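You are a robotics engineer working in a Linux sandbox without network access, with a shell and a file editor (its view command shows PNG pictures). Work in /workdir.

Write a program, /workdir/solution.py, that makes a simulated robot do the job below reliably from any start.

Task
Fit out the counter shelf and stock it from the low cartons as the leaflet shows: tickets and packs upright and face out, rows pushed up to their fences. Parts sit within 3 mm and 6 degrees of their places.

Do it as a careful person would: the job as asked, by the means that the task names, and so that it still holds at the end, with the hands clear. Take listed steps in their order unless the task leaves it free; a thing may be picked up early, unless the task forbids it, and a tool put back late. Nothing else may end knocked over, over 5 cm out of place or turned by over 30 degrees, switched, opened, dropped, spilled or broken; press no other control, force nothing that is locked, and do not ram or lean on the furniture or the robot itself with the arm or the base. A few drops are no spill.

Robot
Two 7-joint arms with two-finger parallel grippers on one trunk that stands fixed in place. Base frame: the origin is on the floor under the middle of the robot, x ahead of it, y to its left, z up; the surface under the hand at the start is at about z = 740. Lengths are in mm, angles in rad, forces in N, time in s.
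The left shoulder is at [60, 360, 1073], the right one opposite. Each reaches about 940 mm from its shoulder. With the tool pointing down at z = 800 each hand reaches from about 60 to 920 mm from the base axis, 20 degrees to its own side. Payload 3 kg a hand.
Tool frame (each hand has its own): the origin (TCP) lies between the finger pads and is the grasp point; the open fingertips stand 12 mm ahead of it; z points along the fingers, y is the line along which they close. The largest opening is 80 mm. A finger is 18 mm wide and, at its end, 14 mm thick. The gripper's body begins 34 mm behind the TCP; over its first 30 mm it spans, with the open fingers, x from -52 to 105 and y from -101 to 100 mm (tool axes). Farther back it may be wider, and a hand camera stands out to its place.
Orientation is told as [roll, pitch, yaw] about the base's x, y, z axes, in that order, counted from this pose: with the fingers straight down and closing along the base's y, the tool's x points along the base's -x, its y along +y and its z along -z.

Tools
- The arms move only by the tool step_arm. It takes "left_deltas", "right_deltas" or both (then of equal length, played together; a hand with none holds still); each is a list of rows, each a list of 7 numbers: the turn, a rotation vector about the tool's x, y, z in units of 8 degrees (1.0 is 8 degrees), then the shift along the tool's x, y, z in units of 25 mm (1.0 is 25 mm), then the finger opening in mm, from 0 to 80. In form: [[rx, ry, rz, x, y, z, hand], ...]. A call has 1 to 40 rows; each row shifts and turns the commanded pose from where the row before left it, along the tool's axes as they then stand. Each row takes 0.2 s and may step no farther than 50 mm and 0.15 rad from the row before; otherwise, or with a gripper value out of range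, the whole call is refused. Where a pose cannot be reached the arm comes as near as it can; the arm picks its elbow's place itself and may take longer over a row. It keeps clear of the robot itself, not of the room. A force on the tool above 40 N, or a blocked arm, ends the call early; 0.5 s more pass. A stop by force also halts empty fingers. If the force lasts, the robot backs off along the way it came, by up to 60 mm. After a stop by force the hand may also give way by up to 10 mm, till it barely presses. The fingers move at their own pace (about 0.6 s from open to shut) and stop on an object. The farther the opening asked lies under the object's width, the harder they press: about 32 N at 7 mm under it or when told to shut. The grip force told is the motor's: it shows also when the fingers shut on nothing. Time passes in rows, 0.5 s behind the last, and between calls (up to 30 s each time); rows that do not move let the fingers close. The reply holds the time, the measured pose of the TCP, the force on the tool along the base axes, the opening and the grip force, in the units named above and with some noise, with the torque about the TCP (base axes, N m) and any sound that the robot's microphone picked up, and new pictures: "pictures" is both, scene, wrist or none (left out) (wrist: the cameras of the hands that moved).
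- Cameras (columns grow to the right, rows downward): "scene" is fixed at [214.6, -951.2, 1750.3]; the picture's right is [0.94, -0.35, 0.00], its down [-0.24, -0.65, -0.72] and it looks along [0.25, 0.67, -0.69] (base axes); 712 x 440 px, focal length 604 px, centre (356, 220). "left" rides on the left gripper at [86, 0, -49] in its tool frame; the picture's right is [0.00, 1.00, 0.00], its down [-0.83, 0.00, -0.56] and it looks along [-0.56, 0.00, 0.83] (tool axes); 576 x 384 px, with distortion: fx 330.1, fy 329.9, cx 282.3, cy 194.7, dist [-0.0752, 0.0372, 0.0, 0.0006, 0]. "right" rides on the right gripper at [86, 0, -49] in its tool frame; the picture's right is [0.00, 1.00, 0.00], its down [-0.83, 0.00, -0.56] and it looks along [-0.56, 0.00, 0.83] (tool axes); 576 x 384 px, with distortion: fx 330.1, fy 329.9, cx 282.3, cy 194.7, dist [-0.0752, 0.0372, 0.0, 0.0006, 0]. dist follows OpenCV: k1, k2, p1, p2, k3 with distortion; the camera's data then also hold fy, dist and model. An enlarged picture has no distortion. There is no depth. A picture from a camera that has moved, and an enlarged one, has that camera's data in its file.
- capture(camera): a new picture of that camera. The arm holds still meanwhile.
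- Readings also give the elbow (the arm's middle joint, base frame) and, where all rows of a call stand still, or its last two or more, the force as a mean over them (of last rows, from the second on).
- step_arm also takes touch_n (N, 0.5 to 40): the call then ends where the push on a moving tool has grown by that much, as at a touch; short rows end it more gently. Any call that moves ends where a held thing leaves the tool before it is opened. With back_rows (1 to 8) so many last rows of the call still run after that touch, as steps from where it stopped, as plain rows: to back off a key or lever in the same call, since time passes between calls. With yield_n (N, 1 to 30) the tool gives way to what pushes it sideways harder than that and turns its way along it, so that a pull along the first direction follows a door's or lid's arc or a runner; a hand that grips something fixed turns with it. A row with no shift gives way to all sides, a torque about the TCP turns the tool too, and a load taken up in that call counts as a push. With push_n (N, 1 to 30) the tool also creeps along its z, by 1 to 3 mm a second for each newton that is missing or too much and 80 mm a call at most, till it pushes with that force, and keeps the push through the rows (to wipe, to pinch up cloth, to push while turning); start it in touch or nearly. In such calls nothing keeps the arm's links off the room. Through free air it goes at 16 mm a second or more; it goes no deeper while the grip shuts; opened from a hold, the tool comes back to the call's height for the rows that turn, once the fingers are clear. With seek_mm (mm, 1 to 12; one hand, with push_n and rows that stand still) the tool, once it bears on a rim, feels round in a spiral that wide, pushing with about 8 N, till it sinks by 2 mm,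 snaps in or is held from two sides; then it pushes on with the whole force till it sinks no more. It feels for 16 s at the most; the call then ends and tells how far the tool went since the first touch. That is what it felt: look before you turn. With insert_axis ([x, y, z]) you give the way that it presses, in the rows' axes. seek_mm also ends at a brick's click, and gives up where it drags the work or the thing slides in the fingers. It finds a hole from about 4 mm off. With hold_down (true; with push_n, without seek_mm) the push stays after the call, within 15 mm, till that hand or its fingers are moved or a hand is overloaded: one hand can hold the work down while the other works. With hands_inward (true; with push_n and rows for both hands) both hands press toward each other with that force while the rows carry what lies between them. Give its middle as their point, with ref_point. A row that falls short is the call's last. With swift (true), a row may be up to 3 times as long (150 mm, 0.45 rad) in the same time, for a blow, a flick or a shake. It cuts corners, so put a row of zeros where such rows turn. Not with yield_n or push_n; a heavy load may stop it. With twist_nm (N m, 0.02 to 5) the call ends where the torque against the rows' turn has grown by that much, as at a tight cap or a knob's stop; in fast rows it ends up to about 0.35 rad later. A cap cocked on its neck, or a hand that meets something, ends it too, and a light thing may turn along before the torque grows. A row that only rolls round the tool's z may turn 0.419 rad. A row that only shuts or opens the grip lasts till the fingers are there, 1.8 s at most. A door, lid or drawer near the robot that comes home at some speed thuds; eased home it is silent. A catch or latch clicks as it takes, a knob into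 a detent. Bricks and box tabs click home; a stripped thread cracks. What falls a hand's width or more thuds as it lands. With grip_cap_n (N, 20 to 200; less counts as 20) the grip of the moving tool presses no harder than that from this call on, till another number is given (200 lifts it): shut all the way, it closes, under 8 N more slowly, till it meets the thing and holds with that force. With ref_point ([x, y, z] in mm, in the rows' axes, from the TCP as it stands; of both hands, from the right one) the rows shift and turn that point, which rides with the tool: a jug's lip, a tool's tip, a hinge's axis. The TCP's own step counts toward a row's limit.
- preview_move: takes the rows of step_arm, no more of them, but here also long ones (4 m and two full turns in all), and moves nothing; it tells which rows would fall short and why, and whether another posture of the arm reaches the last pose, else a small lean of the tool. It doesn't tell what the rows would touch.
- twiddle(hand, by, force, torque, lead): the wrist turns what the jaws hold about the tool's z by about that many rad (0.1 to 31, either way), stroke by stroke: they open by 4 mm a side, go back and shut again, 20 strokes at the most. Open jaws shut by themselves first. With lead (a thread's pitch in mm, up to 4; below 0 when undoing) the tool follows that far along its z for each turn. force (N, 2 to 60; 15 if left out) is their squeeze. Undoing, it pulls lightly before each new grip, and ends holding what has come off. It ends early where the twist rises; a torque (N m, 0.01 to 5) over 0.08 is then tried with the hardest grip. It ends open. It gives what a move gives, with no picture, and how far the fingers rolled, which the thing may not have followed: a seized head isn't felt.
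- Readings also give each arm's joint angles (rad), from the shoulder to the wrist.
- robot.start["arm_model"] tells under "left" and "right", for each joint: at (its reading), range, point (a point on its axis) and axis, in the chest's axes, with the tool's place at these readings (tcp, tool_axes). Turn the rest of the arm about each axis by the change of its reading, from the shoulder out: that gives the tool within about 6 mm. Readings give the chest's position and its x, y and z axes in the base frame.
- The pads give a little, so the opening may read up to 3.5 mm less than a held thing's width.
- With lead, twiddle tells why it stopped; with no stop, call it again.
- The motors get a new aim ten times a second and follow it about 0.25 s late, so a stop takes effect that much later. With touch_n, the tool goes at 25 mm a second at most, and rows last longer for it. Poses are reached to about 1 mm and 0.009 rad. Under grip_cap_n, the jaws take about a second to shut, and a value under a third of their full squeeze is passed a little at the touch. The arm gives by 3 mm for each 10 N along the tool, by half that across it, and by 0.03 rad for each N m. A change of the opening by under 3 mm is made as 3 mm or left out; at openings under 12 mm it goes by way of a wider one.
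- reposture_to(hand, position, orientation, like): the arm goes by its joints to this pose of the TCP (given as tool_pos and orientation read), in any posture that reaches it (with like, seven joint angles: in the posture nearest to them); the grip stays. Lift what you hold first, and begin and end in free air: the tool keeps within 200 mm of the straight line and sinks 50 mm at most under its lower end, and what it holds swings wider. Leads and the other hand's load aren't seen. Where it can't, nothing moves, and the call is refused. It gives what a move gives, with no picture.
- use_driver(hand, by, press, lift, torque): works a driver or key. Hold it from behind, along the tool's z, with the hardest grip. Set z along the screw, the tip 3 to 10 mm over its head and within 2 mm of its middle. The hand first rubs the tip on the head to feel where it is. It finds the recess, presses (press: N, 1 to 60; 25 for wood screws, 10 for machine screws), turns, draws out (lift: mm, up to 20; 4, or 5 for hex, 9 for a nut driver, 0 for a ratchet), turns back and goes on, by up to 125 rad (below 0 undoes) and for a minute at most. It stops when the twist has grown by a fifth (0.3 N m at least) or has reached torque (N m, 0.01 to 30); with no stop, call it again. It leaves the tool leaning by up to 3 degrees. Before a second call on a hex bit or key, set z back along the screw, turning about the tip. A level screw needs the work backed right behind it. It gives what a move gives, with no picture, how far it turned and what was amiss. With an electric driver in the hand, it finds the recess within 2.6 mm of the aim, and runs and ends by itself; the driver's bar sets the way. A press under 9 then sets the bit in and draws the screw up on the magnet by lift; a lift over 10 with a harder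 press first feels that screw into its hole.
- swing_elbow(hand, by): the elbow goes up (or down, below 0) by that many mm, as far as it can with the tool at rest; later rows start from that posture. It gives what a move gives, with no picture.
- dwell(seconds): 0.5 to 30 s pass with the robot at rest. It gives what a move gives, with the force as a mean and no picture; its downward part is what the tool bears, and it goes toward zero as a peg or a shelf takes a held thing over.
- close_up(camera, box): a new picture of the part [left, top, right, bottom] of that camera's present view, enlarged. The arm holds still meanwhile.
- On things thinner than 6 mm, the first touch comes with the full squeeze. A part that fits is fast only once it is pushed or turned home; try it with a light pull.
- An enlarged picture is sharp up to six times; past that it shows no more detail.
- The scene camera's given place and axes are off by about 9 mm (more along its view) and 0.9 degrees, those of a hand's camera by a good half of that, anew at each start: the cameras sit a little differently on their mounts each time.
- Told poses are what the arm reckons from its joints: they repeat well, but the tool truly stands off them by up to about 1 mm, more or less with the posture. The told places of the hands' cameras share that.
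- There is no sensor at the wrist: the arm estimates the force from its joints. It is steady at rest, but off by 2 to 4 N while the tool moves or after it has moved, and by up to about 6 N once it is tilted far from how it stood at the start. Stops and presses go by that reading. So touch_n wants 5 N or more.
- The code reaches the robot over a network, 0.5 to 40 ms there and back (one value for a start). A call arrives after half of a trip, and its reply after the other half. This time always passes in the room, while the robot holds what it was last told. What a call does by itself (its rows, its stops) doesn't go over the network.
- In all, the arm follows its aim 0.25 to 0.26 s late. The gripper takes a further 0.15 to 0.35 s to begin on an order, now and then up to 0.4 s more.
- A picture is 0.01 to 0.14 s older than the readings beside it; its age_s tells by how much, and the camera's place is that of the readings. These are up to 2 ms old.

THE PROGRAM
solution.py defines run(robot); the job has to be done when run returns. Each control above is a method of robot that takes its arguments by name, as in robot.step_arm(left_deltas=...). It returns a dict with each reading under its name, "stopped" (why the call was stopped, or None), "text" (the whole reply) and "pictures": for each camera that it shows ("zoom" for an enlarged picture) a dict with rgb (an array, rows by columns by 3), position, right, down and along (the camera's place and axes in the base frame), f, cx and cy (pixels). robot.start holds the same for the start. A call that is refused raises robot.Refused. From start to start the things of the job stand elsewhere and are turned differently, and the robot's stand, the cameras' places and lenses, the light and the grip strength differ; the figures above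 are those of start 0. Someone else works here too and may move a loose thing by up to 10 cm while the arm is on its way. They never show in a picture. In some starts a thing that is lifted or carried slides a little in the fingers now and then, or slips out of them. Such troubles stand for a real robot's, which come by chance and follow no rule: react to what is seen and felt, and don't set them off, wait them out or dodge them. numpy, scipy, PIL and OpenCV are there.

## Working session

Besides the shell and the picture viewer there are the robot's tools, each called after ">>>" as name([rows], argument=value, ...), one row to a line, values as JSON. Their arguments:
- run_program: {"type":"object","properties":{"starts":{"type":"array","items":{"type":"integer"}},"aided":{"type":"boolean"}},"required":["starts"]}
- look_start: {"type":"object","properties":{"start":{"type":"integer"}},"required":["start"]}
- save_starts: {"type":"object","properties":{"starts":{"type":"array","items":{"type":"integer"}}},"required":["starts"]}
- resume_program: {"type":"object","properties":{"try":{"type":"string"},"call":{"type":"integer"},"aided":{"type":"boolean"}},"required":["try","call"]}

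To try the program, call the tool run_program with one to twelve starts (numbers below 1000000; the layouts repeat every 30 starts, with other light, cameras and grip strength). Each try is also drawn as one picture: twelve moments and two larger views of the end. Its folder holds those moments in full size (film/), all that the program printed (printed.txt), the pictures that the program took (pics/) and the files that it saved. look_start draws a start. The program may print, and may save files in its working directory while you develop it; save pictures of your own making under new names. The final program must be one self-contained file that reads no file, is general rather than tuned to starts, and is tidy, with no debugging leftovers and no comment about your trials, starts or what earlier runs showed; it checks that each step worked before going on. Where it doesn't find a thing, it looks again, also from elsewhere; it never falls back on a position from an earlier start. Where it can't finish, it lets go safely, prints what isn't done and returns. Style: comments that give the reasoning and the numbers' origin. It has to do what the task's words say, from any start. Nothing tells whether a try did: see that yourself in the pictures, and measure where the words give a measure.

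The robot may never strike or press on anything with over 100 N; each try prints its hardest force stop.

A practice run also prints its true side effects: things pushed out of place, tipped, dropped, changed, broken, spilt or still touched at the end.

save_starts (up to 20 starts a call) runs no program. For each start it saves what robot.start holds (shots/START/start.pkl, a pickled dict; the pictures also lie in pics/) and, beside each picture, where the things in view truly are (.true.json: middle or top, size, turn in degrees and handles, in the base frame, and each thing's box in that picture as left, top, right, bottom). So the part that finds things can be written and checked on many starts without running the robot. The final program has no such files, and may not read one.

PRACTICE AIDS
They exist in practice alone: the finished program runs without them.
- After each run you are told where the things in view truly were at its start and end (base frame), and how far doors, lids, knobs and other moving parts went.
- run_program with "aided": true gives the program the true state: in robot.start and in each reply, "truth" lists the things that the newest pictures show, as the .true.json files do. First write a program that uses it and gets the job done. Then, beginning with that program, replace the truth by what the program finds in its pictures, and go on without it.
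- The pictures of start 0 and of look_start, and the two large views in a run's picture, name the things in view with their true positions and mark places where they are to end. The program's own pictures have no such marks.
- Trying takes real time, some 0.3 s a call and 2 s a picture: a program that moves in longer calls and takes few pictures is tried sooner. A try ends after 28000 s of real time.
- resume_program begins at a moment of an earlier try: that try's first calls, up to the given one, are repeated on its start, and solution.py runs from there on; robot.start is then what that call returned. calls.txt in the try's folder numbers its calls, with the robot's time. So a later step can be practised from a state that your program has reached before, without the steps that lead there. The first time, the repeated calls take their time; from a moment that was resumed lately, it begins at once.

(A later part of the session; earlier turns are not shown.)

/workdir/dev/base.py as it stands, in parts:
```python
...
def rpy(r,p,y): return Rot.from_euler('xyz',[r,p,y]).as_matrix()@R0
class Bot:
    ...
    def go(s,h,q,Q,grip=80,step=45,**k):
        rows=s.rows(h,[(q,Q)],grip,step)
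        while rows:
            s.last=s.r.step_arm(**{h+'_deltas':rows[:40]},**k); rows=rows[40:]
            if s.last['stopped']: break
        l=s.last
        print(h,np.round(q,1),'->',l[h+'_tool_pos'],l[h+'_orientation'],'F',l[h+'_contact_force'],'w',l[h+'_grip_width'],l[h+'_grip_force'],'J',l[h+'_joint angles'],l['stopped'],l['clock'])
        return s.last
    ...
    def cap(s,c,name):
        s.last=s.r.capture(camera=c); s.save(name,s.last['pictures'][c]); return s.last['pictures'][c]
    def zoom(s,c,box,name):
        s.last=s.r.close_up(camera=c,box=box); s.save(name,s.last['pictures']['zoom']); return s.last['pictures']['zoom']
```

>>> run_program(starts=[0], aided=true)

```text
start 0: the program ran to its end; ended at 2 s after 12 calls; force stops 0; side effects: none; picture: runs/004_start0/film.png
truly, at the start (base frame, mm): lane divider middle [515.0, 76.0, 774.0], turned -90.0 degrees; lane divider middle [513.0, -124.0, 774.0], turned -90.0 degrees; lane divider middle [546.0, 76.0, 774.0], turned -90.0 degrees; lane divider middle [544.0, -124.0, 774.0], turned -90.0 degrees; long front fence middle [484.0, 125.0, 767.0], turned -90.0 degrees; blue price ticket middle [451.0, -149.0, 771.0], turned -90.0 degrees; short front fence middle [483.0, -24.0, 767.0], turned -90.0 degrees; yellow price ticket middle [453.0, 101.0, 771.0], turned -90.0 degrees; long front fence middle [482.0, -173.0, 767.0], turned -90.0 degrees; purple price ticket middle [452.0, -24.0, 771.0], turned -90.0 degrees; lavender wipes pack middle [527.0, 381.0, 787.0], turned -98.0 degrees; pocket wipes pack middle [589.0, 370.0, 777.0], turned -102.0 degrees; travel wipes pack middle [651.0, 359.0, 776.0], turned -99.0 degrees; lavender wipes pack middle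 [713.0, 349.0, 787.0], turned 79.0 degrees; pocket wipes pack middle [775.0, 338.0, 777.0], turned -98.0 degrees; travel wipes pack middle [486.0, -354.0, 776.0], turned -90.0 degrees
truly, at the end (base frame, mm): lane divider middle [515.0, 76.0, 774.0], turned -90.0 degrees; lane divider middle [513.0, -124.0, 774.0], turned -90.0 degrees; lane divider middle [546.0, 76.0, 774.0], turned -90.0 degrees; lane divider middle [544.0, -124.0, 774.0], turned -90.0 degrees; long front fence middle [484.0, 125.0, 767.0], turned -90.0 degrees; blue price ticket middle [451.0, -149.0, 771.0], turned -90.0 degrees; short front fence middle [483.0, -24.0, 767.0], turned -90.0 degrees; yellow price ticket middle [453.0, 101.0, 771.0], turned -90.0 degrees; long front fence middle [482.0, -173.0, 767.0], turned -90.0 degrees; purple price ticket middle [452.0, -24.0, 771.0], turned -90.0 degrees; lavender wipes pack middle [527.0, 381.0, 787.0], turned -98.0 degrees; pocket wipes pack middle [589.0, 370.0, 777.0], turned -102.0 degrees; travel wipes pack middle [651.0, 359.0, 776.0], turned -99.0 degrees; lavender wipes pack middle [713.0, 349.0, 787.0], turned 79.0 degrees; pocket wipes pack middle [775.0, 338.0, 777.0], turned -98.0 degrees; travel wipes pack middle [486.0, -354.0, 776.0], turned -90.0 degrees
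9.0]}, {'name': 'purple price ticket', 'centre': [452.0, -24.0, 771.0], 'size': [80.0, 3.0, 51.0], 'yaw': -90.0, 'tilt': 0, 'foot_top_z': [746.0, 797.0]}, {'name': 'lavender wipes pack', 'centre': [527.0, 381.0, 787.0], 'size': [136.0, 30.0, 86.0], 'yaw': -98.0, 'tilt': 0, 'foot_top_z': [744.0, 830.0]}, {'name': 'pocket wipes pack', 'centre': [589.0, 370.0, 777.0], 'size': [100.0, 34.0, 66.0], 'yaw': -102.0, 'tilt': 0, 'foot_top_z': [744.0, 810.0]}, {'name': 'travel wipes pack', 'centre': [651.0, 359.0, 776.0], 'size': [130.0, 36.0, 64.0], 'yaw': -99.0, 'tilt': 0, 'foot_top_z': [744.0, 808.0]}, {'name': 'lavender wipes pack', 'centre': [713.0, 349.0, 787.0], 'size': [136.0, 30.0, 86.0], 'yaw': 79.0, 'tilt': 0, 'foot_top_z': [744.0, 830.0]}, {'name': 'pocket wipes pack', 'centre': [775.0, 338.0, 777.0], 'size': [100.0, 34.0, 66.0], 'yaw': -98.0, 'tilt': 0, 'foot_top_z': [744.0, 810.0]}, {'name': 'travel wipes pack', 'centre': [486.0, -354.0, 776.0], 'size': [130.0, 36.0, 64.0], 'yaw': -90.0, 'tilt': 0, 'foot_top_z': [744.0, 808.0]}]
right [ 640  -24 1060] -> [639.9, -23.9, 1060.0] [0.002, -0.445, -0.002] F [2.3, 0.2, 0.1] w 79.9 0.0 J [0.351, 0.222, 0.215, 1.936, -0.459, 0.653, 0.873] None 1.6
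clock: 1.6
left_tool_pos: [547.9, 300.4, 1033.2]
left_orientation: [0.0, 0.0, 0.002]
left_contact_force: [-1.9, 0.5, 0.8]
left_wrist_torque: [-0.11, -0.11, -0.02]
left_grip_width: 79.9
left_grip_force: 0.0
left_joint angles: [0.063, -0.122, 0.059, 2.314, 0.009, 0.949, 0.117]
left_elbow: [103.0, 353.1, 1396.9]
right_tool_pos: [639.9, -23.9, 1060.0]
right_orientation: [0.002, -0.445, -0.002]
right_contact_force: [2.3, 0.2, 0.1]
right_wrist_torque: [-0.12, 0.18, -0.13]
right_grip_width: 79.9
right_grip_force: 0.0
right_joint angles: [0.351, 0.222, 0.215, 1.936, -0.459, 0.653, 0.873]
right_elbow: [192.9, -292.1, 1364.0]
right joints allow a turn about the tool's z of: [1.222, -4.712]
chest position: [0.1, 0.1, 1072.8]
chest axes: [[1.0, 0.0002, -0.0001], [-0.0002, 1.0, -0.0002], [0.0001, 0.0002, 1.0]]
dict_keys(['stopped', 'text', 'taken', 'truth', 'pictures']) taken
dict_keys(['stopped', 'text', '2.79 times; it has an f, cx and cy of its own', 'truth', 'pictures']) 2.79 times; it has an f, cx and cy of its own {'position': array([ 542.1,  -23.7, 1067.1]), 'right': array([4.0e-04, 1.0e+00, 1.5e-03]), 'down': array([ 0.5066, -0.0015,  0.8622]), 'along': array([ 8.622e-01,  4.000e-04, -5.066e-01]), 'f': 921.5, 'cx': 525.5, 'cy': 416.7, 'age_s': 0.045, 'rgb': (384, 576, 3)}
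```

```bash
cd /workdir; ls -R runs/004_start0; cat runs/004_start0/calls.txt | cut -c1-200; python3 -c "
import cv2,glob,numpy as np
f=sorted(glob.glob('runs/004_start0/pics/*.png')); print(f)
z=[cv2.imread(x) for x in f if 'zoom' in x][1:]
M=np.hstack([np.vstack(z[i*3:i*3+3]) for i in range(3)])[::-1,::-1]
cv2.imwrite('view/a.png',M)
cv2.imwrite('view/b.png',cv2.imread([x for x in f if 'right' in x][-1])[::-1,::-1])
"
```

```text
runs/004_start0:
calls.txt
film
film.png
pics
printed.txt
solution.py

runs/004_start0/film:
00_0s.png
01_0s.png
02_0s.png
03_0s.png
04_0s.png
05_0s.png
06_2s.png
07_2s.png
08_2s.png
09_2s.png
10_2s.png
11_2s.png

runs/004_start0/pics:
000_left.json
000_left.png
000_right.json
000_right.png
000_scene.json
000_scene.png
002_right.json
002_right.png
003_zoom.json
003_zoom.png
004_zoom.json
004_zoom.png
005_zoom.json
005_zoom.png
006_zoom.json
006_zoom.png
007_zoom.json
007_zoom.png
008_zoom.json
008_zoom.png
009_zoom.json
009_zoom.png
010_zoom.json
010_zoom.png
011_zoom.json
011_zoom.png
012_zoom.json
012_zoom.png
1 1.6 s step_arm
2 1.6 s capture
3 1.7 s close_up
4 1.7 s close_up
5 1.7 s close_up
6 1.7 s close_up
7 1.7 s close_up
8 1.8 s close_up
9 1.8 s close_up
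10 1.8 s close_up
11 1.8 s close_up
12 1.8 s close_up
['runs/004_start0/pics/000_left.png', 'runs/004_start0/pics/000_right.png', 'runs/004_start0/pics/000_scene.png', 'runs/004_start0/pics/002_right.png', 'runs/004_start0/pics/003_zoom.png', 'runs/004_start0/pics/004_zoom.png', 'runs/004_start0/pics/005_zoom.png', 'runs/004_start0/pics/006_zoom.png', 'runs/004_start0/pics/007_zoom.png', 'runs/004_start0/pics/008_zoom.png', 'runs/004_start0/pics/009_zoom.png', 'runs/004_start0/pics/010_zoom.png', 'runs/004_start0/pics/011_zoom.png', 'runs/004_start0/pics/012_zoom.png']
```

View /workdir/view/a.png

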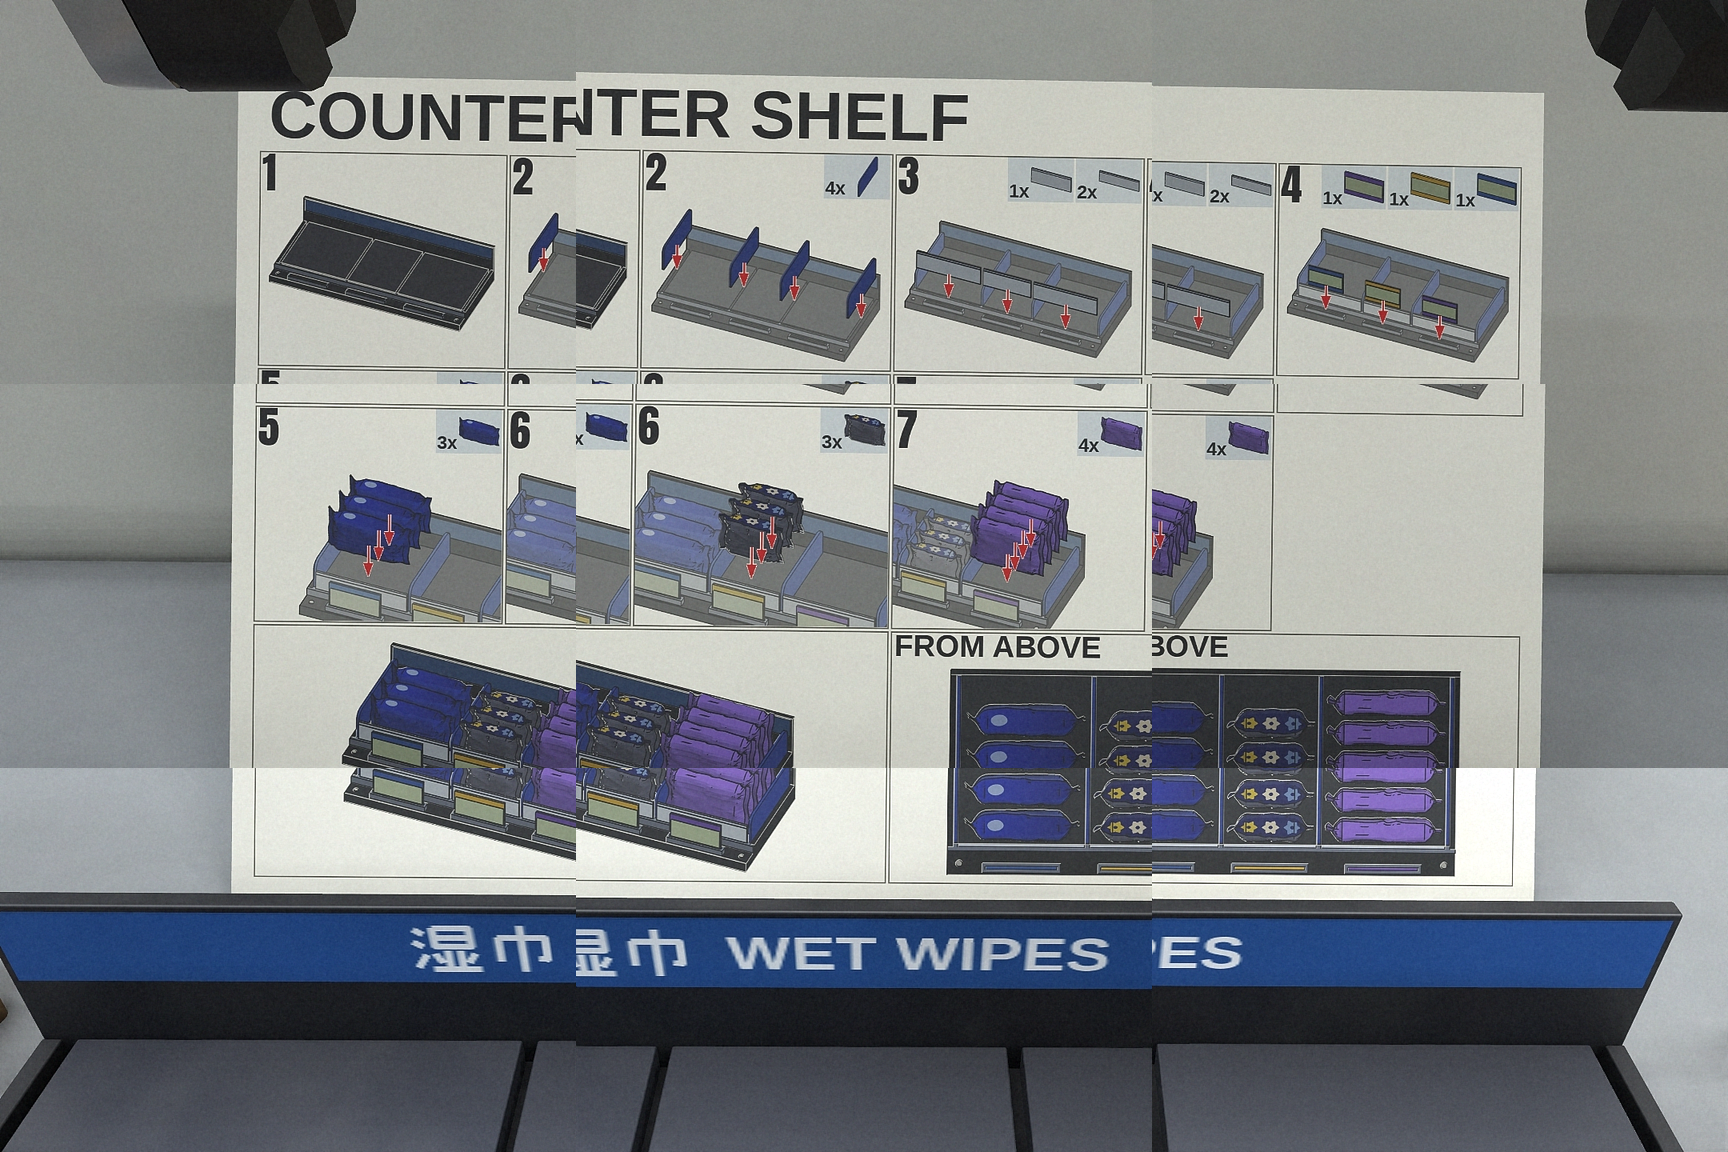

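View /workdir/runs/004_start0/film.png

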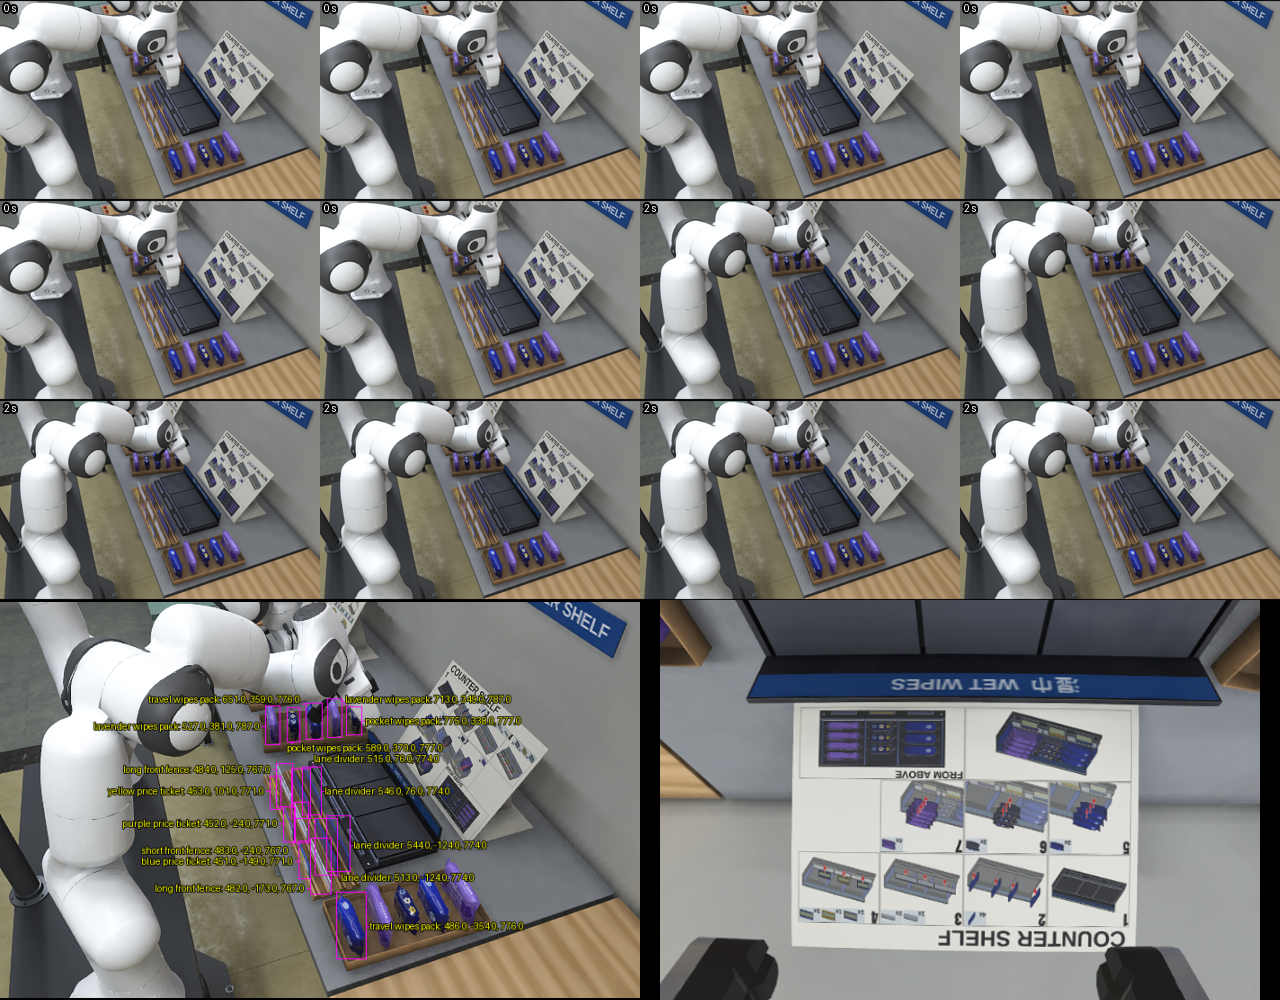

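```bash
cd /workdir; cat dev/base.py > solution.py; sed -i 's/s.last=s.r.capture(camera=c); s.save(name,s.last\[.pictures.\]\[c\]); return s.last\[.pictures.\]\[c\]/r=s.r.capture(camera=c); s.save(name,r["pictures"][c]); return r["pictures"][c]/; s/s.last=s.r.close_up(camera=c,box=box); s.save.*/r=s.r.close_up(camera=c,box=box); s.save(name,r["pictures"]["zoom"]); return r["pictures"]["zoom"]/' dev/base.py; cat dev/base.py > solution.py; cat >> solution.py <<'E'
def campose(c,pitch,yaw=0):
    R=rpy(0,pitch,yaw); return np.array(c)-R@np.array([86,0,-49.]),R
def run(robot):
    b=Bot(robot)
    b.go('left',[450,450,1100],rpy(0,0,0))
    def quad(n):
        b.cap('right',n)
        for i,x in enumerate([0,288]):
            for j,y in enumerate([0,192]):
                b.zoom('right',[x,y,x+288,y+192],f'{n}_{i}{j}')
    b.go('right',*campose([660,-24,1060],0.594)); quad('shelf')
    b.go('right',*campose([500,-24,1080],0.594)); quad('rack')
    b.go('right',*campose([610,-120,930],0.594)); quad('near')
    b.go('right',*campose([300,-100,930],-0.3)); quad('front')
    b.go('right',*campose([720,-100,960],0,3.14)); quad('back')
    b.go('right',*campose([620,-360,1100],0,1.57)); 
    b.go('right',*campose([400,-360,1020],0,0)); quad('cart')
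E
```

```text
(no output)
```

>>> run_program(starts=[0], aided=true)

```text
start 0: the program ran to its end; ended at 23 s after 38 calls; force stops 0; side effects: none; picture: runs/005_start0/film.png
truly, at the start (base frame, mm): lane divider middle [515.0, 76.0, 774.0], turned -90.0 degrees; lane divider middle [513.0, -124.0, 774.0], turned -90.0 degrees; lane divider middle [546.0, 76.0, 774.0], turned -90.0 degrees; lane divider middle [544.0, -124.0, 774.0], turned -90.0 degrees; long front fence middle [484.0, 125.0, 767.0], turned -90.0 degrees; blue price ticket middle [451.0, -149.0, 771.0], turned -90.0 degrees; short front fence middle [483.0, -24.0, 767.0], turned -90.0 degrees; yellow price ticket middle [453.0, 101.0, 771.0], turned -90.0 degrees; long front fence middle [482.0, -173.0, 767.0], turned -90.0 degrees; purple price ticket middle [452.0, -24.0, 771.0], turned -90.0 degrees; lavender wipes pack middle [527.0, 381.0, 787.0], turned -98.0 degrees; pocket wipes pack middle [589.0, 370.0, 777.0], turned -102.0 degrees; travel wipes pack middle [651.0, 359.0, 776.0], turned -99.0 degrees; lavender wipes pack middle [713.0, 349.0, 787.0], turned 79.0 degrees; pocket wipes pack middle [775.0, 338.0, 777.0], turned -98.0 degrees; travel wipes pack middle [486.0, -354.0, 776.0], turned -90.0 degrees
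truly, at the end (base frame, mm): lane divider middle [515.0, 76.0, 774.0], turned -90.0 degrees; lane divider middle [513.0, -124.0, 774.0], turned -90.0 degrees; lane divider middle [546.0, 76.0, 774.0], turned -90.0 degrees; lane divider middle [544.0, -124.0, 774.0], turned -90.0 degrees; long front fence middle [484.0, 125.0, 767.0], turned -90.0 degrees; blue price ticket middle [451.0, -149.0, 771.0], turned -90.0 degrees; short front fence middle [483.0, -24.0, 767.0], turned -90.0 degrees; long front fence middle [482.0, -173.0, 767.0], turned -90.0 degrees; purple price ticket middle [452.0, -24.0, 771.0], turned -90.0 degrees; lavender wipes pack middle [527.0, 381.0, 787.0], turned -98.0 degrees; pocket wipes pack middle [589.0, 370.0, 777.0], turned -102.0 degrees; travel wipes pack middle [651.0, 359.0, 776.0], turned -99.0 degrees; lavender wipes pack middle [713.0, 349.0, 787.0], turned 79.0 degrees; pocket wipes pack middle [775.0, 338.0, 777.0], turned -98.0 degrees; travel wipes pack middle [486.0, -354.0, 776.0], turned -90.0 degrees; lavender wipes pack middle [549.0, -356.0, 787.0], turned -94.0 degrees
left [ 450  450 1100] -> [449.6, 450.0, 1100.5] [-0.004, -0.002, 0.0] F [-2.1, -1.7, -0.6] w 79.9 0.0 J [-0.079, -0.483, -0.134, 2.477, -0.065, 1.145, -0.171] None 1.5
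right [703.8 -24.  971.3] -> [677.0, -43.8, 986.0] [0.0, 0.516, 0.002] F [0.5, -1.2, -1.0] w 79.9 0.0 J [0.356, 1.117, 0.164, 0.499, 0.082, 1.997, 0.478] None 3.9
right [543.8 -24.  991.3] -> [543.6, -23.2, 991.3] [0.0, 0.592, -0.005] F [1.8, -1.3, 0.3] w 79.9 0.0 J [0.346, 0.536, 0.206, 1.508, 0.194, 1.621, 0.515] None 6.3
right [ 653.8 -120.   841.3] -> [654.3, -120.1, 841.1] [0.002, 0.597, 0.0] F [1.2, -1.0, -1.6] w 79.9 0.0 J [0.248, 0.955, 0.119, 1.171, 0.098, 1.587, 0.319] None 8.6
right [ 396.6 -100.   908.6] -> [397.4, -100.7, 909.0] [-0.002, -0.3, 0.002] F [1.1, -0.8, -1.8] w 79.9 0.1 J [0.45, -0.11, 0.183, 2.758, -0.572, 0.293, 1.168] None 11.4
right [634.  -99.9 911. ] -> [632.3, -99.7, 910.9] [0.0, -0.002, 3.142] F [2.5, -1.1, -1.4] w 79.9 0.1 J [0.201, 0.445, 0.243, 1.904, -0.143, 0.81, -2.621] None 17.4
right [ 620.1 -274.  1051. ] -> [620.7, -273.9, 1051.5] [-0.003, -0.002, 1.565] F [1.7, 1.6, -0.5] w 79.9 0.0 J [0.129, 0.073, 0.024, 2.03, -0.002, 1.035, -1.412] None 20.3
right [ 486. -360.  971.] -> [486.0, -360.8, 970.9] [0.001, -0.002, 0.005] F [1.1, -1.3, 1.6] w 79.9 0.0 J [-0.002, -0.215, 0.0, 2.595, 0.003, 0.759, -0.009] None 23.2
```

```bash
cd /workdir; ls runs/005_start0; cat > dev/quad.py <<'E'
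import pickle,sys,cv2,numpy as np
d=sys.argv[1]
for n in sys.argv[2:]:
    L=lambda k: pickle.load(open(f'{d}/{n}_{k}.pkl','rb'))['pic']['rgb'][:,:,::-1]
    M=np.vstack([np.hstack([L('00'),L('10')]),np.hstack([L('01'),L('11')])])[::-1,::-1]
    cv2.imwrite(f'view/{n}.png',M)
E
python3 dev/quad.py runs/005_start0 shelf rack near front back cart
```

```text
back.pkl
back_00.pkl
back_01.pkl
back_10.pkl
back_11.pkl
calls.txt
cart.pkl
cart_00.pkl
cart_01.pkl
cart_10.pkl
cart_11.pkl
film
film.png
front.pkl
front_00.pkl
front_01.pkl
front_10.pkl
front_11.pkl
near.pkl
near_00.pkl
near_01.pkl
near_10.pkl
near_11.pkl
pics
printed.txt
rack.pkl
rack_00.pkl
rack_01.pkl
rack_10.pkl
rack_11.pkl
shelf.pkl
shelf_00.pkl
shelf_01.pkl
shelf_10.pkl
shelf_11.pkl
solution.py
```

View /workdir/view/rack.png

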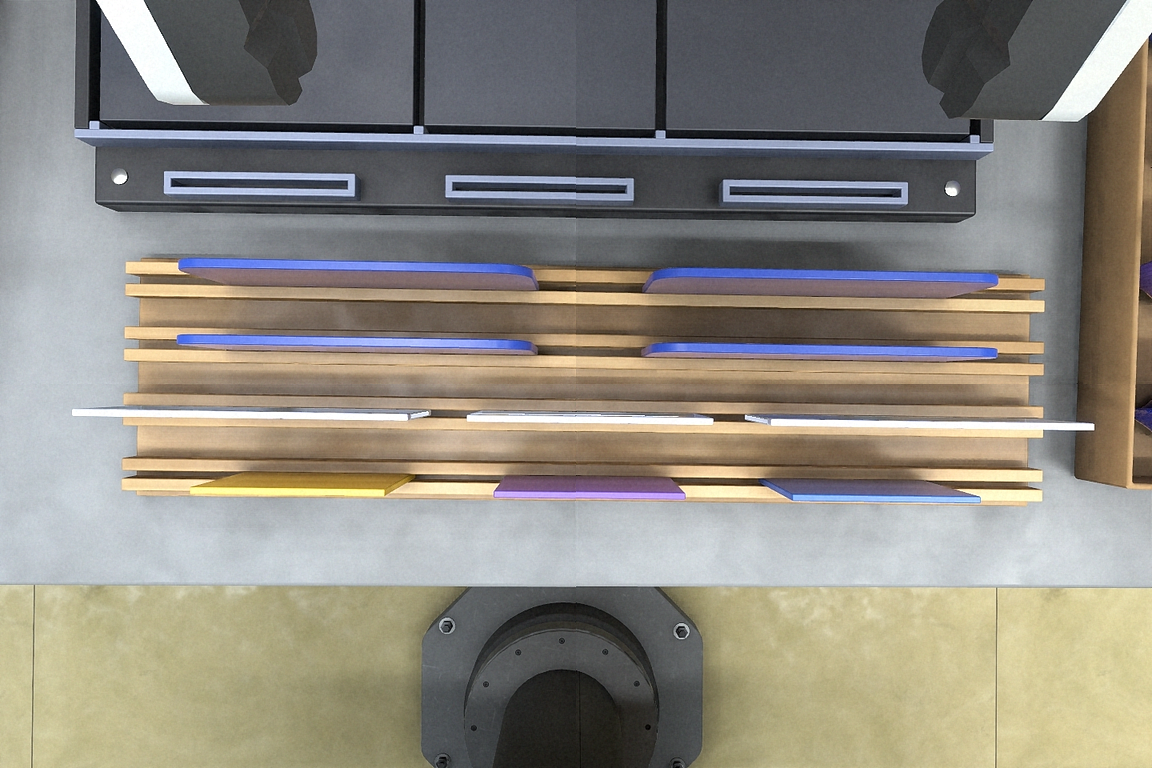

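View /workdir/view/near.png

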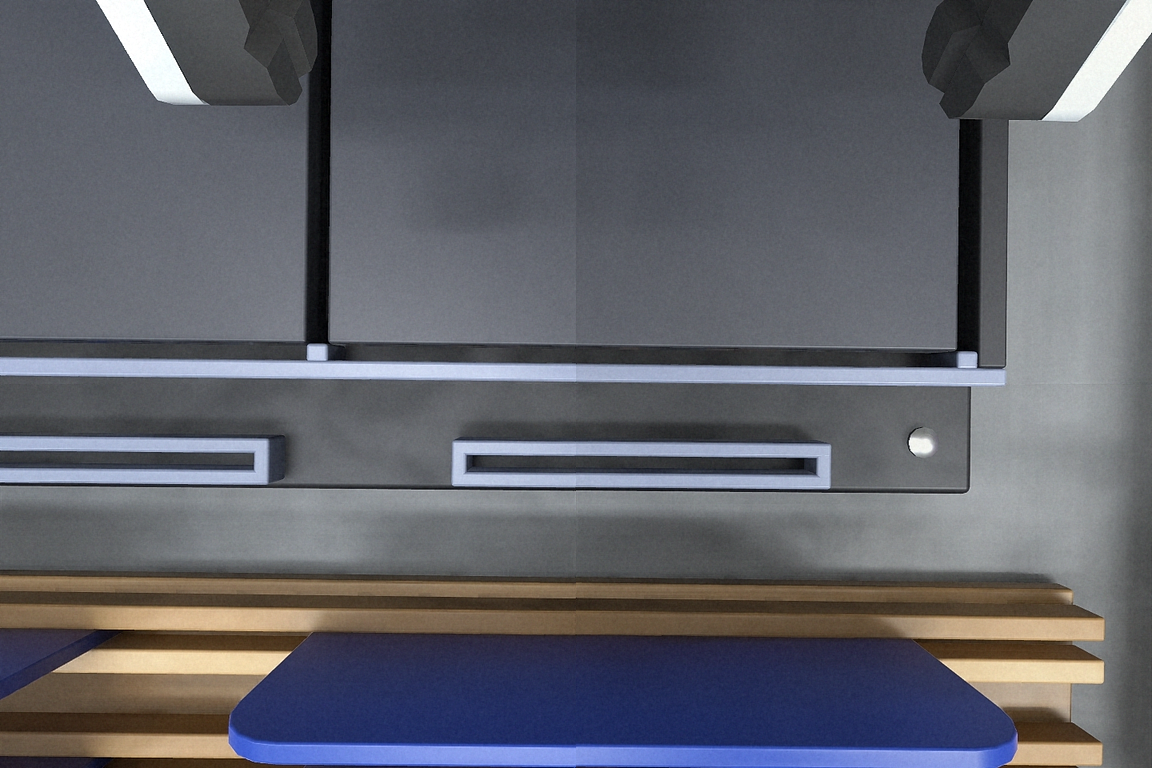

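View /workdir/view/front.png

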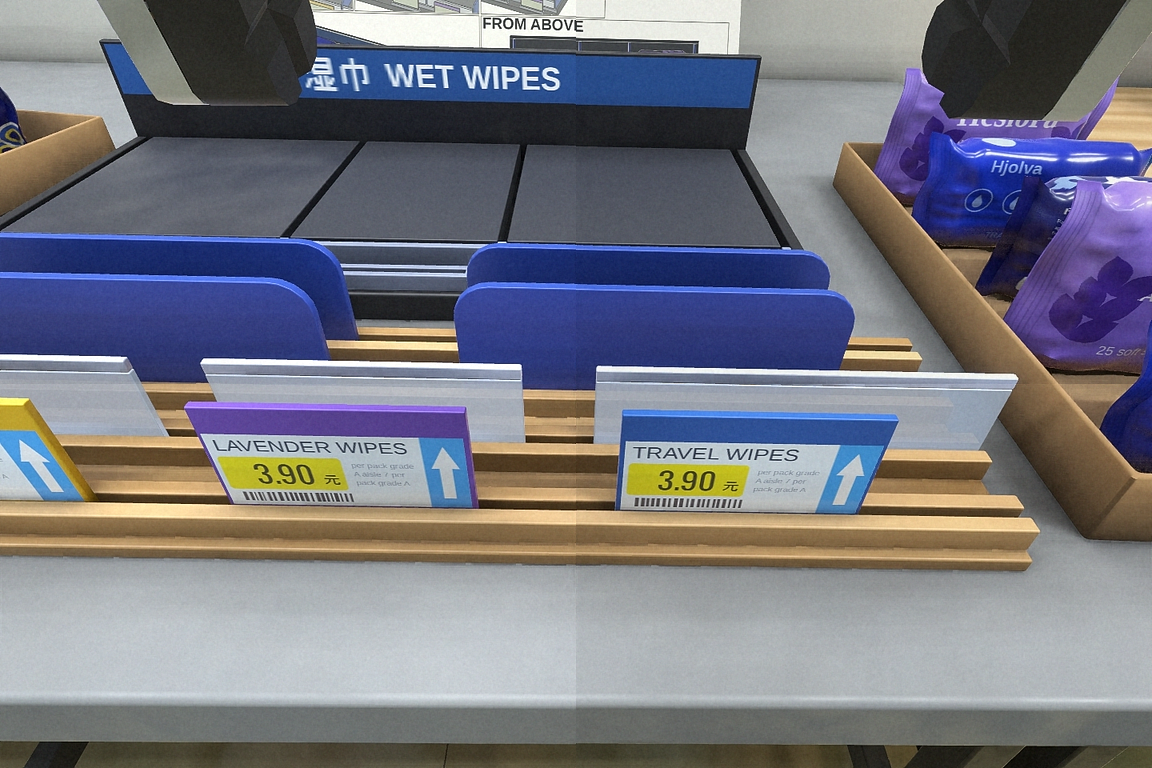

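View /workdir/view/back.png

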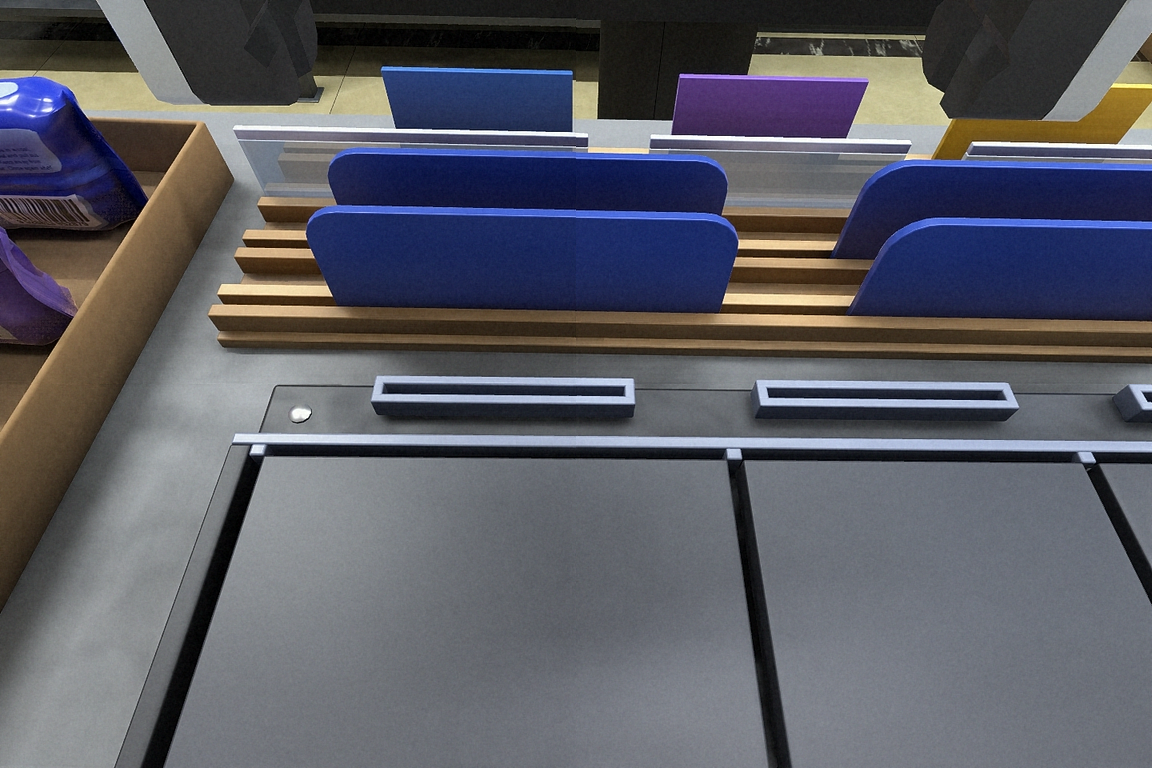

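View /workdir/view/cart.png

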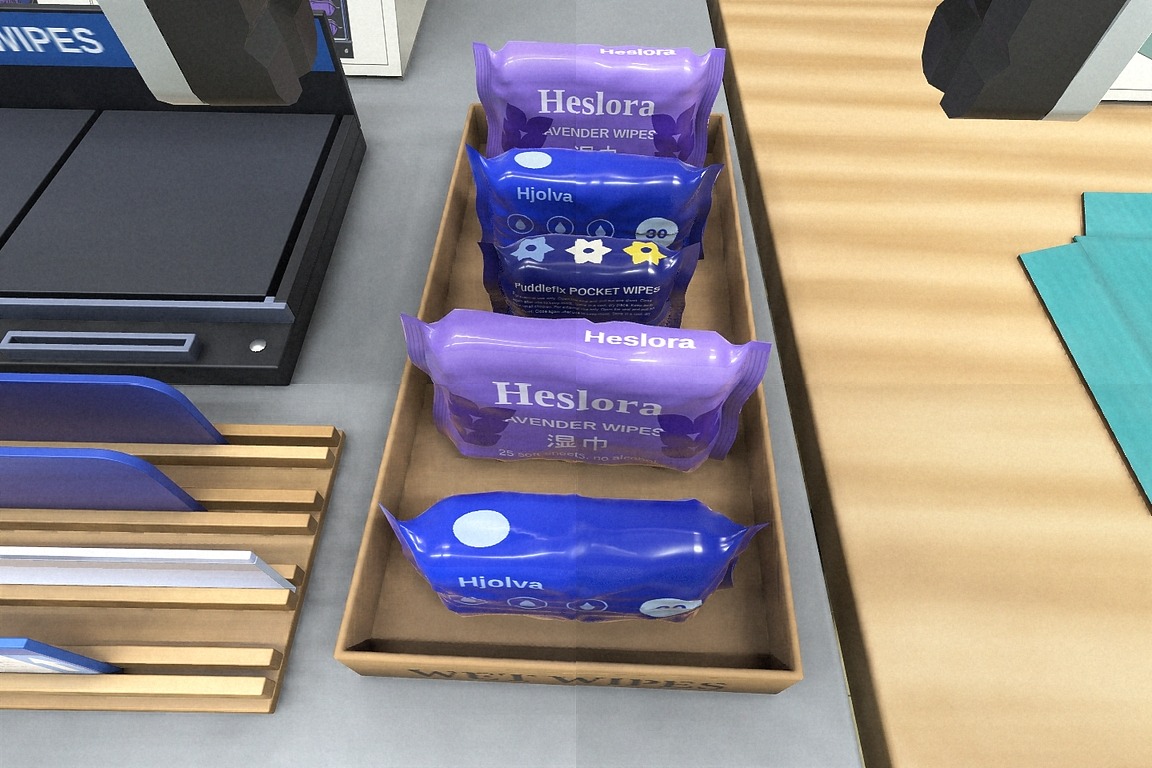

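```bash
cd /workdir; cat > dev/chk.py <<'E'
import pickle,glob,numpy as np,sys
sys.path.insert(0,'dev')
from base import *
np.set_printoptions(precision=4,suppress=True,linewidth=200)
for f in sorted(glob.glob('runs/005_start0/*.pkl')):
    d=pickle.load(open(f,'rb')); p=d['pic']; r=d['read']
    R=rpy(*r['right_orientation']); t=np.array(r['right_tool_pos'])
    print(f[16:].ljust(14),p['position'],R.T@(p['position']-t),R.T@p['right'],R.T@p['along'],p['f'],p['cx'],p['cy'],p.get('fy'),p['age_s'])
for s in range(8):
    d=pickle.load(open(f'shots/{s}/start.pkl','rb'))
    for h in ['left','right']:
        p=d['pictures'][h];R=rpy(*d[h+'_orientation']); t=np.array(d[h+'_tool_pos'])
        print(s,R.T@(p['position']-t),R.T@p['right'],R.T@p['along'],p['f'],p['cx'],p['cy'],p['dist'])
E
python3 dev/chk.py
```

```text
back.pkl       [719.  -99.5 959.5] [ 86.6027  -0.1647 -48.7733] [-0.0003  1.     -0.0006] [-0.5639  0.0004  0.8258] 330.1 282.3 194.7 329.9 0.043
back_00.pkl    [719.  -99.5 959.5] [ 86.6027  -0.1647 -48.7733] [-0.0003  1.     -0.0006] [-0.5638  0.0003  0.8258] 634.4 564.7 389.1 None 0.019
back_01.pkl    [719.  -99.5 959.6] [ 86.6025  -0.1647 -48.8733] [-0.0003  1.     -0.0006] [-0.5638  0.0003  0.8259] 634.4 564.7 5.3 None 0.039
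back_10.pkl    [719.  -99.5 959.6] [ 86.6025  -0.1647 -48.8733] [-0.0003  1.     -0.0006] [-0.5638  0.0003  0.8259] 635.7 -11.1 388.9 None 0.049
back_11.pkl    [719.  -99.5 959.6] [ 86.6025  -0.1647 -48.8733] [-0.0003  1.     -0.0005] [-0.5638  0.0003  0.8259] 635.9 -11.1 5.4 None 0.026
cart.pkl       [ 400.9 -361.2 1019.7] [ 85.0032   0.0745 -48.9701] [ 0.0004  1.     -0.0008] [-0.559   0.0009  0.8292] 330.1 282.3 194.7 329.9 0.031
cart_00.pkl    [ 400.9 -361.2 1019.7] [ 85.0032   0.0745 -48.9701] [ 0.0006  1.     -0.0008] [-0.559   0.001   0.8292] 634.4 564.7 389.1 None 0.041
cart_01.pkl    [ 400.8 -361.2 1019.8] [ 85.103    0.0751 -49.0703] [ 0.0009  1.     -0.0007] [-0.559   0.0011  0.8293] 634.4 564.7 5.3 None 0.027
cart_10.pkl    [ 400.8 -361.2 1019.8] [ 85.103    0.0751 -49.0703] [ 0.0011  1.     -0.0006] [-0.559   0.0011  0.8293] 635.7 -11.1 388.9 None 0.037
cart_11.pkl    [ 400.8 -361.3 1019.8] [ 85.1035  -0.0249 -49.0704] [ 0.0014  1.     -0.0006] [-0.5589  0.0013  0.8293] 635.9 -11.1 5.4 None 0.024
front.pkl      [ 301.3 -100.8  929.8] [ 85.661   -0.0043 -48.2706] [ 0.0005  1.     -0.0001] [-0.5605  0.0004  0.8282] 330.1 282.3 194.7 329.9 0.028
front_00.pkl   [ 301.3 -100.8  929.8] [ 85.661   -0.0043 -48.2706] [ 0.0005  1.     -0.0001] [-0.5605  0.0004  0.8282] 634.4 564.7 389.1 None 0.038
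front_01.pkl   [ 301.4 -100.7  929.8] [ 85.5653   0.0955 -48.2412] [ 0.0005  1.     -0.0001] [-0.5605  0.0004  0.8282] 634.4 564.7 5.3 None 0.025
front_10.pkl   [ 301.4 -100.7  929.8] [ 85.5653   0.0955 -48.2412] [ 0.0005  1.     -0.0001] [-0.5605  0.0003  0.8282] 635.7 -11.1 388.9 None 0.045
front_11.pkl   [ 301.4 -100.7  929.8] [ 85.5653   0.0955 -48.2412] [ 0.0004  1.     -0.    ] [-0.5605  0.0003  0.8282] 635.9 -11.1 5.4 None 0.021
near.pkl       [ 611.3 -120.   929.4] [ 85.2012   0.1977 -48.853 ] [0.0004 1.     0.0007] [-0.5598 -0.0004  0.8287] 330.1 282.3 194.7 329.9 0.024
near_00.pkl    [ 611.3 -120.   929.4] [ 85.2012   0.1977 -48.853 ] [0.0004 1.     0.0007] [-0.5598 -0.0004  0.8287] 634.4 564.7 389.1 None 0.044
near_01.pkl    [ 611.3 -120.   929.4] [ 85.2012   0.1977 -48.853 ] [0.0004 1.     0.0007] [-0.5598 -0.0004  0.8287] 634.4 564.7 5.3 None 0.021
near_10.pkl    [ 611.3 -120.   929.4] [ 85.2012   0.1977 -48.853 ] [0.0004 1.     0.0007] [-0.5598 -0.0004  0.8287] 635.7 -11.1 388.9 None 0.041
near_11.pkl    [ 611.3 -120.   929.4] [ 85.2012   0.1977 -48.853 ] [0.0004 1.     0.0007] [-0.5598 -0.0004  0.8287] 635.9 -11.1 5.4 None 0.028
rack.pkl       [ 500.3  -23.2 1079.7] [ 85.2602  -0.2165 -49.1946] [0.0009 1.     0.0018] [-0.5599 -0.001   0.8286] 330.1 282.3 194.7 329.9 0.048
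rack_00.pkl    [ 500.3  -23.2 1079.7] [ 85.2602  -0.2165 -49.1946] [0.0009 1.     0.0018] [-0.5599 -0.001   0.8286] 634.4 564.7 389.1 None 0.034
rack_01.pkl    [ 500.3  -23.2 1079.7] [ 85.2602  -0.2165 -49.1946] [0.0009 1.     0.0018] [-0.5599 -0.001   0.8286] 634.4 564.7 5.3 None 0.044
rack_10.pkl    [ 500.3  -23.2 1079.7] [ 85.2602  -0.2165 -49.1946] [0.0009 1.     0.0018] [-0.5599 -0.001   0.8286] 635.7 -11.1 388.9 None 0.031
rack_11.pkl    [ 500.3  -23.2 1079.7] [ 85.2602  -0.2165 -49.1946] [0.0009 1.     0.0018] [-0.5599 -0.001   0.8286] 635.9 -11.1 5.4 None 0.018
shelf.pkl      [ 627.   -43.8 1070.8] [ 85.3306   0.1    -49.0888] [-0.0001  1.      0.    ] [-0.5593 -0.0002  0.829 ] 330.1 282.3 194.7 329.9 0.028
shelf_00.pkl   [ 627.   -43.8 1070.8] [ 85.3306   0.1    -49.0888] [-0.0001  1.      0.    ] [-0.5592 -0.0002  0.829 ] 634.4 564.7 389.1 None 0.048
shelf_01.pkl   [ 627.   -43.9 1070.8] [ 85.3308   0.     -49.0887] [-0.0001  1.      0.    ] [-0.5592 -0.0002  0.829 ] 634.4 564.7 5.3 None 0.025
shelf_10.pkl   [ 627.1  -43.9 1070.8] [ 85.2438  -0.0002 -49.1381] [-0.0001  1.      0.    ] [-0.5592 -0.0001  0.829 ] 635.7 -11.1 388.9 None 0.045
shelf_11.pkl   [ 627.1  -43.9 1070.8] [ 85.2438  -0.0002 -49.1381] [-0.0001  1.      0.    ] [-0.5592 -0.0001  0.8291] 635.9 -11.1 5.4 None 0.031
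0 [ 85.4978   1.171  -49.6   ] [-0.0003  1.      0.0003] [-0.5597 -0.0004  0.8287] 330.1 282.3 194.7 [-0.0752  0.0372  0.      0.0006  0.    ]
0 [ 85.2027   0.1853 -48.6705] [ 0.0006  1.     -0.0003] [-0.5594  0.0005  0.8289] 330.1 282.3 194.7 [-0.0752  0.0372  0.      0.0006  0.    ]
1 [ 84.9   0.4 -49.4] [-0.0002  1.      0.0004] [-0.5624 -0.0003  0.827 ] 330.1 282.3 194.7 [-0.0752  0.0372  0.      0.0006  0.    ]
1 [ 85.4  -0.7 -48.6] [ 0.      1.     -0.0005] [-0.562   0.0004  0.8272] 330.1 282.3 194.7 [-0.0752  0.0372  0.      0.0006  0.    ]
2 [ 85.2988  -1.     -49.3295] [0.001 1.    0.001] [-0.5617 -0.0003  0.8273] 330.1 282.3 194.7 [-0.0752  0.0372  0.      0.0006  0.    ]
2 [ 86.3  -0.6 -48.7] [-0.0002  1.      0.0009] [-0.5623 -0.0009  0.8269] 330.1 282.3 194.7 [-0.0752  0.0372  0.      0.0006  0.    ]
3 [ 86.5018  -0.827  -49.5   ] [-0.0019  1.      0.0019] [-0.5625 -0.0026  0.8268] 330.1 282.3 194.7 [-0.0752  0.0372  0.      0.0006  0.    ]
3 [ 86.803    0.1    -48.5737] [-0.0004  1.      0.0027] [-0.5613 -0.0024  0.8275] 330.1 282.3 194.7 [-0.0752  0.0372  0.      0.0006  0.    ]
4 [ 86.7994   0.2748 -49.4006] [-0.0002  1.     -0.    ] [-0.5639 -0.0001  0.8258] 330.1 282.3 194.7 [-0.0752  0.0372  0.      0.0006  0.    ]
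4 [ 86.2   0.6 -48.8] [ 0.0004  1.     -0.0003] [-0.5632  0.0005  0.8263] 330.1 282.3 194.7 [-0.0752  0.0372  0.      0.0006  0.    ]
5 [ 87.3  -0.3 -49.7] [ 0.0001  1.     -0.0005] [-0.5613  0.0005  0.8276] 330.1 282.3 194.7 [-0.0752  0.0372  0.      0.0006  0.    ]
5 [ 86.3011   0.7728 -48.8727] [ 0.0006  1.     -0.0004] [-0.5608  0.0007  0.8279] 330.1 282.3 194.7 [-0.0752  0.0372  0.      0.0006  0.    ]
6 [ 85.2   0.3 -49.2] [-0.0003  1.     -0.001 ] [-0.5616  0.0008  0.8273] 330.1 282.3 194.7 [-0.0752  0.0372  0.      0.0006  0.    ]
6 [ 85.4006  -0.5146 -48.4   ] [ 0.0009  1.     -0.0017] [-0.562   0.0019  0.8271] 330.1 282.3 194.7 [-0.0752  0.0372  0.      0.0006  0.    ]
7 [ 84.9      0.5012 -49.4011] [ 0.0012  1.     -0.0013] [-0.5623  0.0017  0.8268] 330.1 282.3 194.7 [-0.0752  0.0372  0.      0.0006  0.    ]
7 [ 85.2  -0.6 -48.7] [ 0.002   1.     -0.0011] [-0.5625  0.002   0.8268] 330.1 282.3 194.7 [-0.0752  0.0372  0.      0.0006  0.    ]
```

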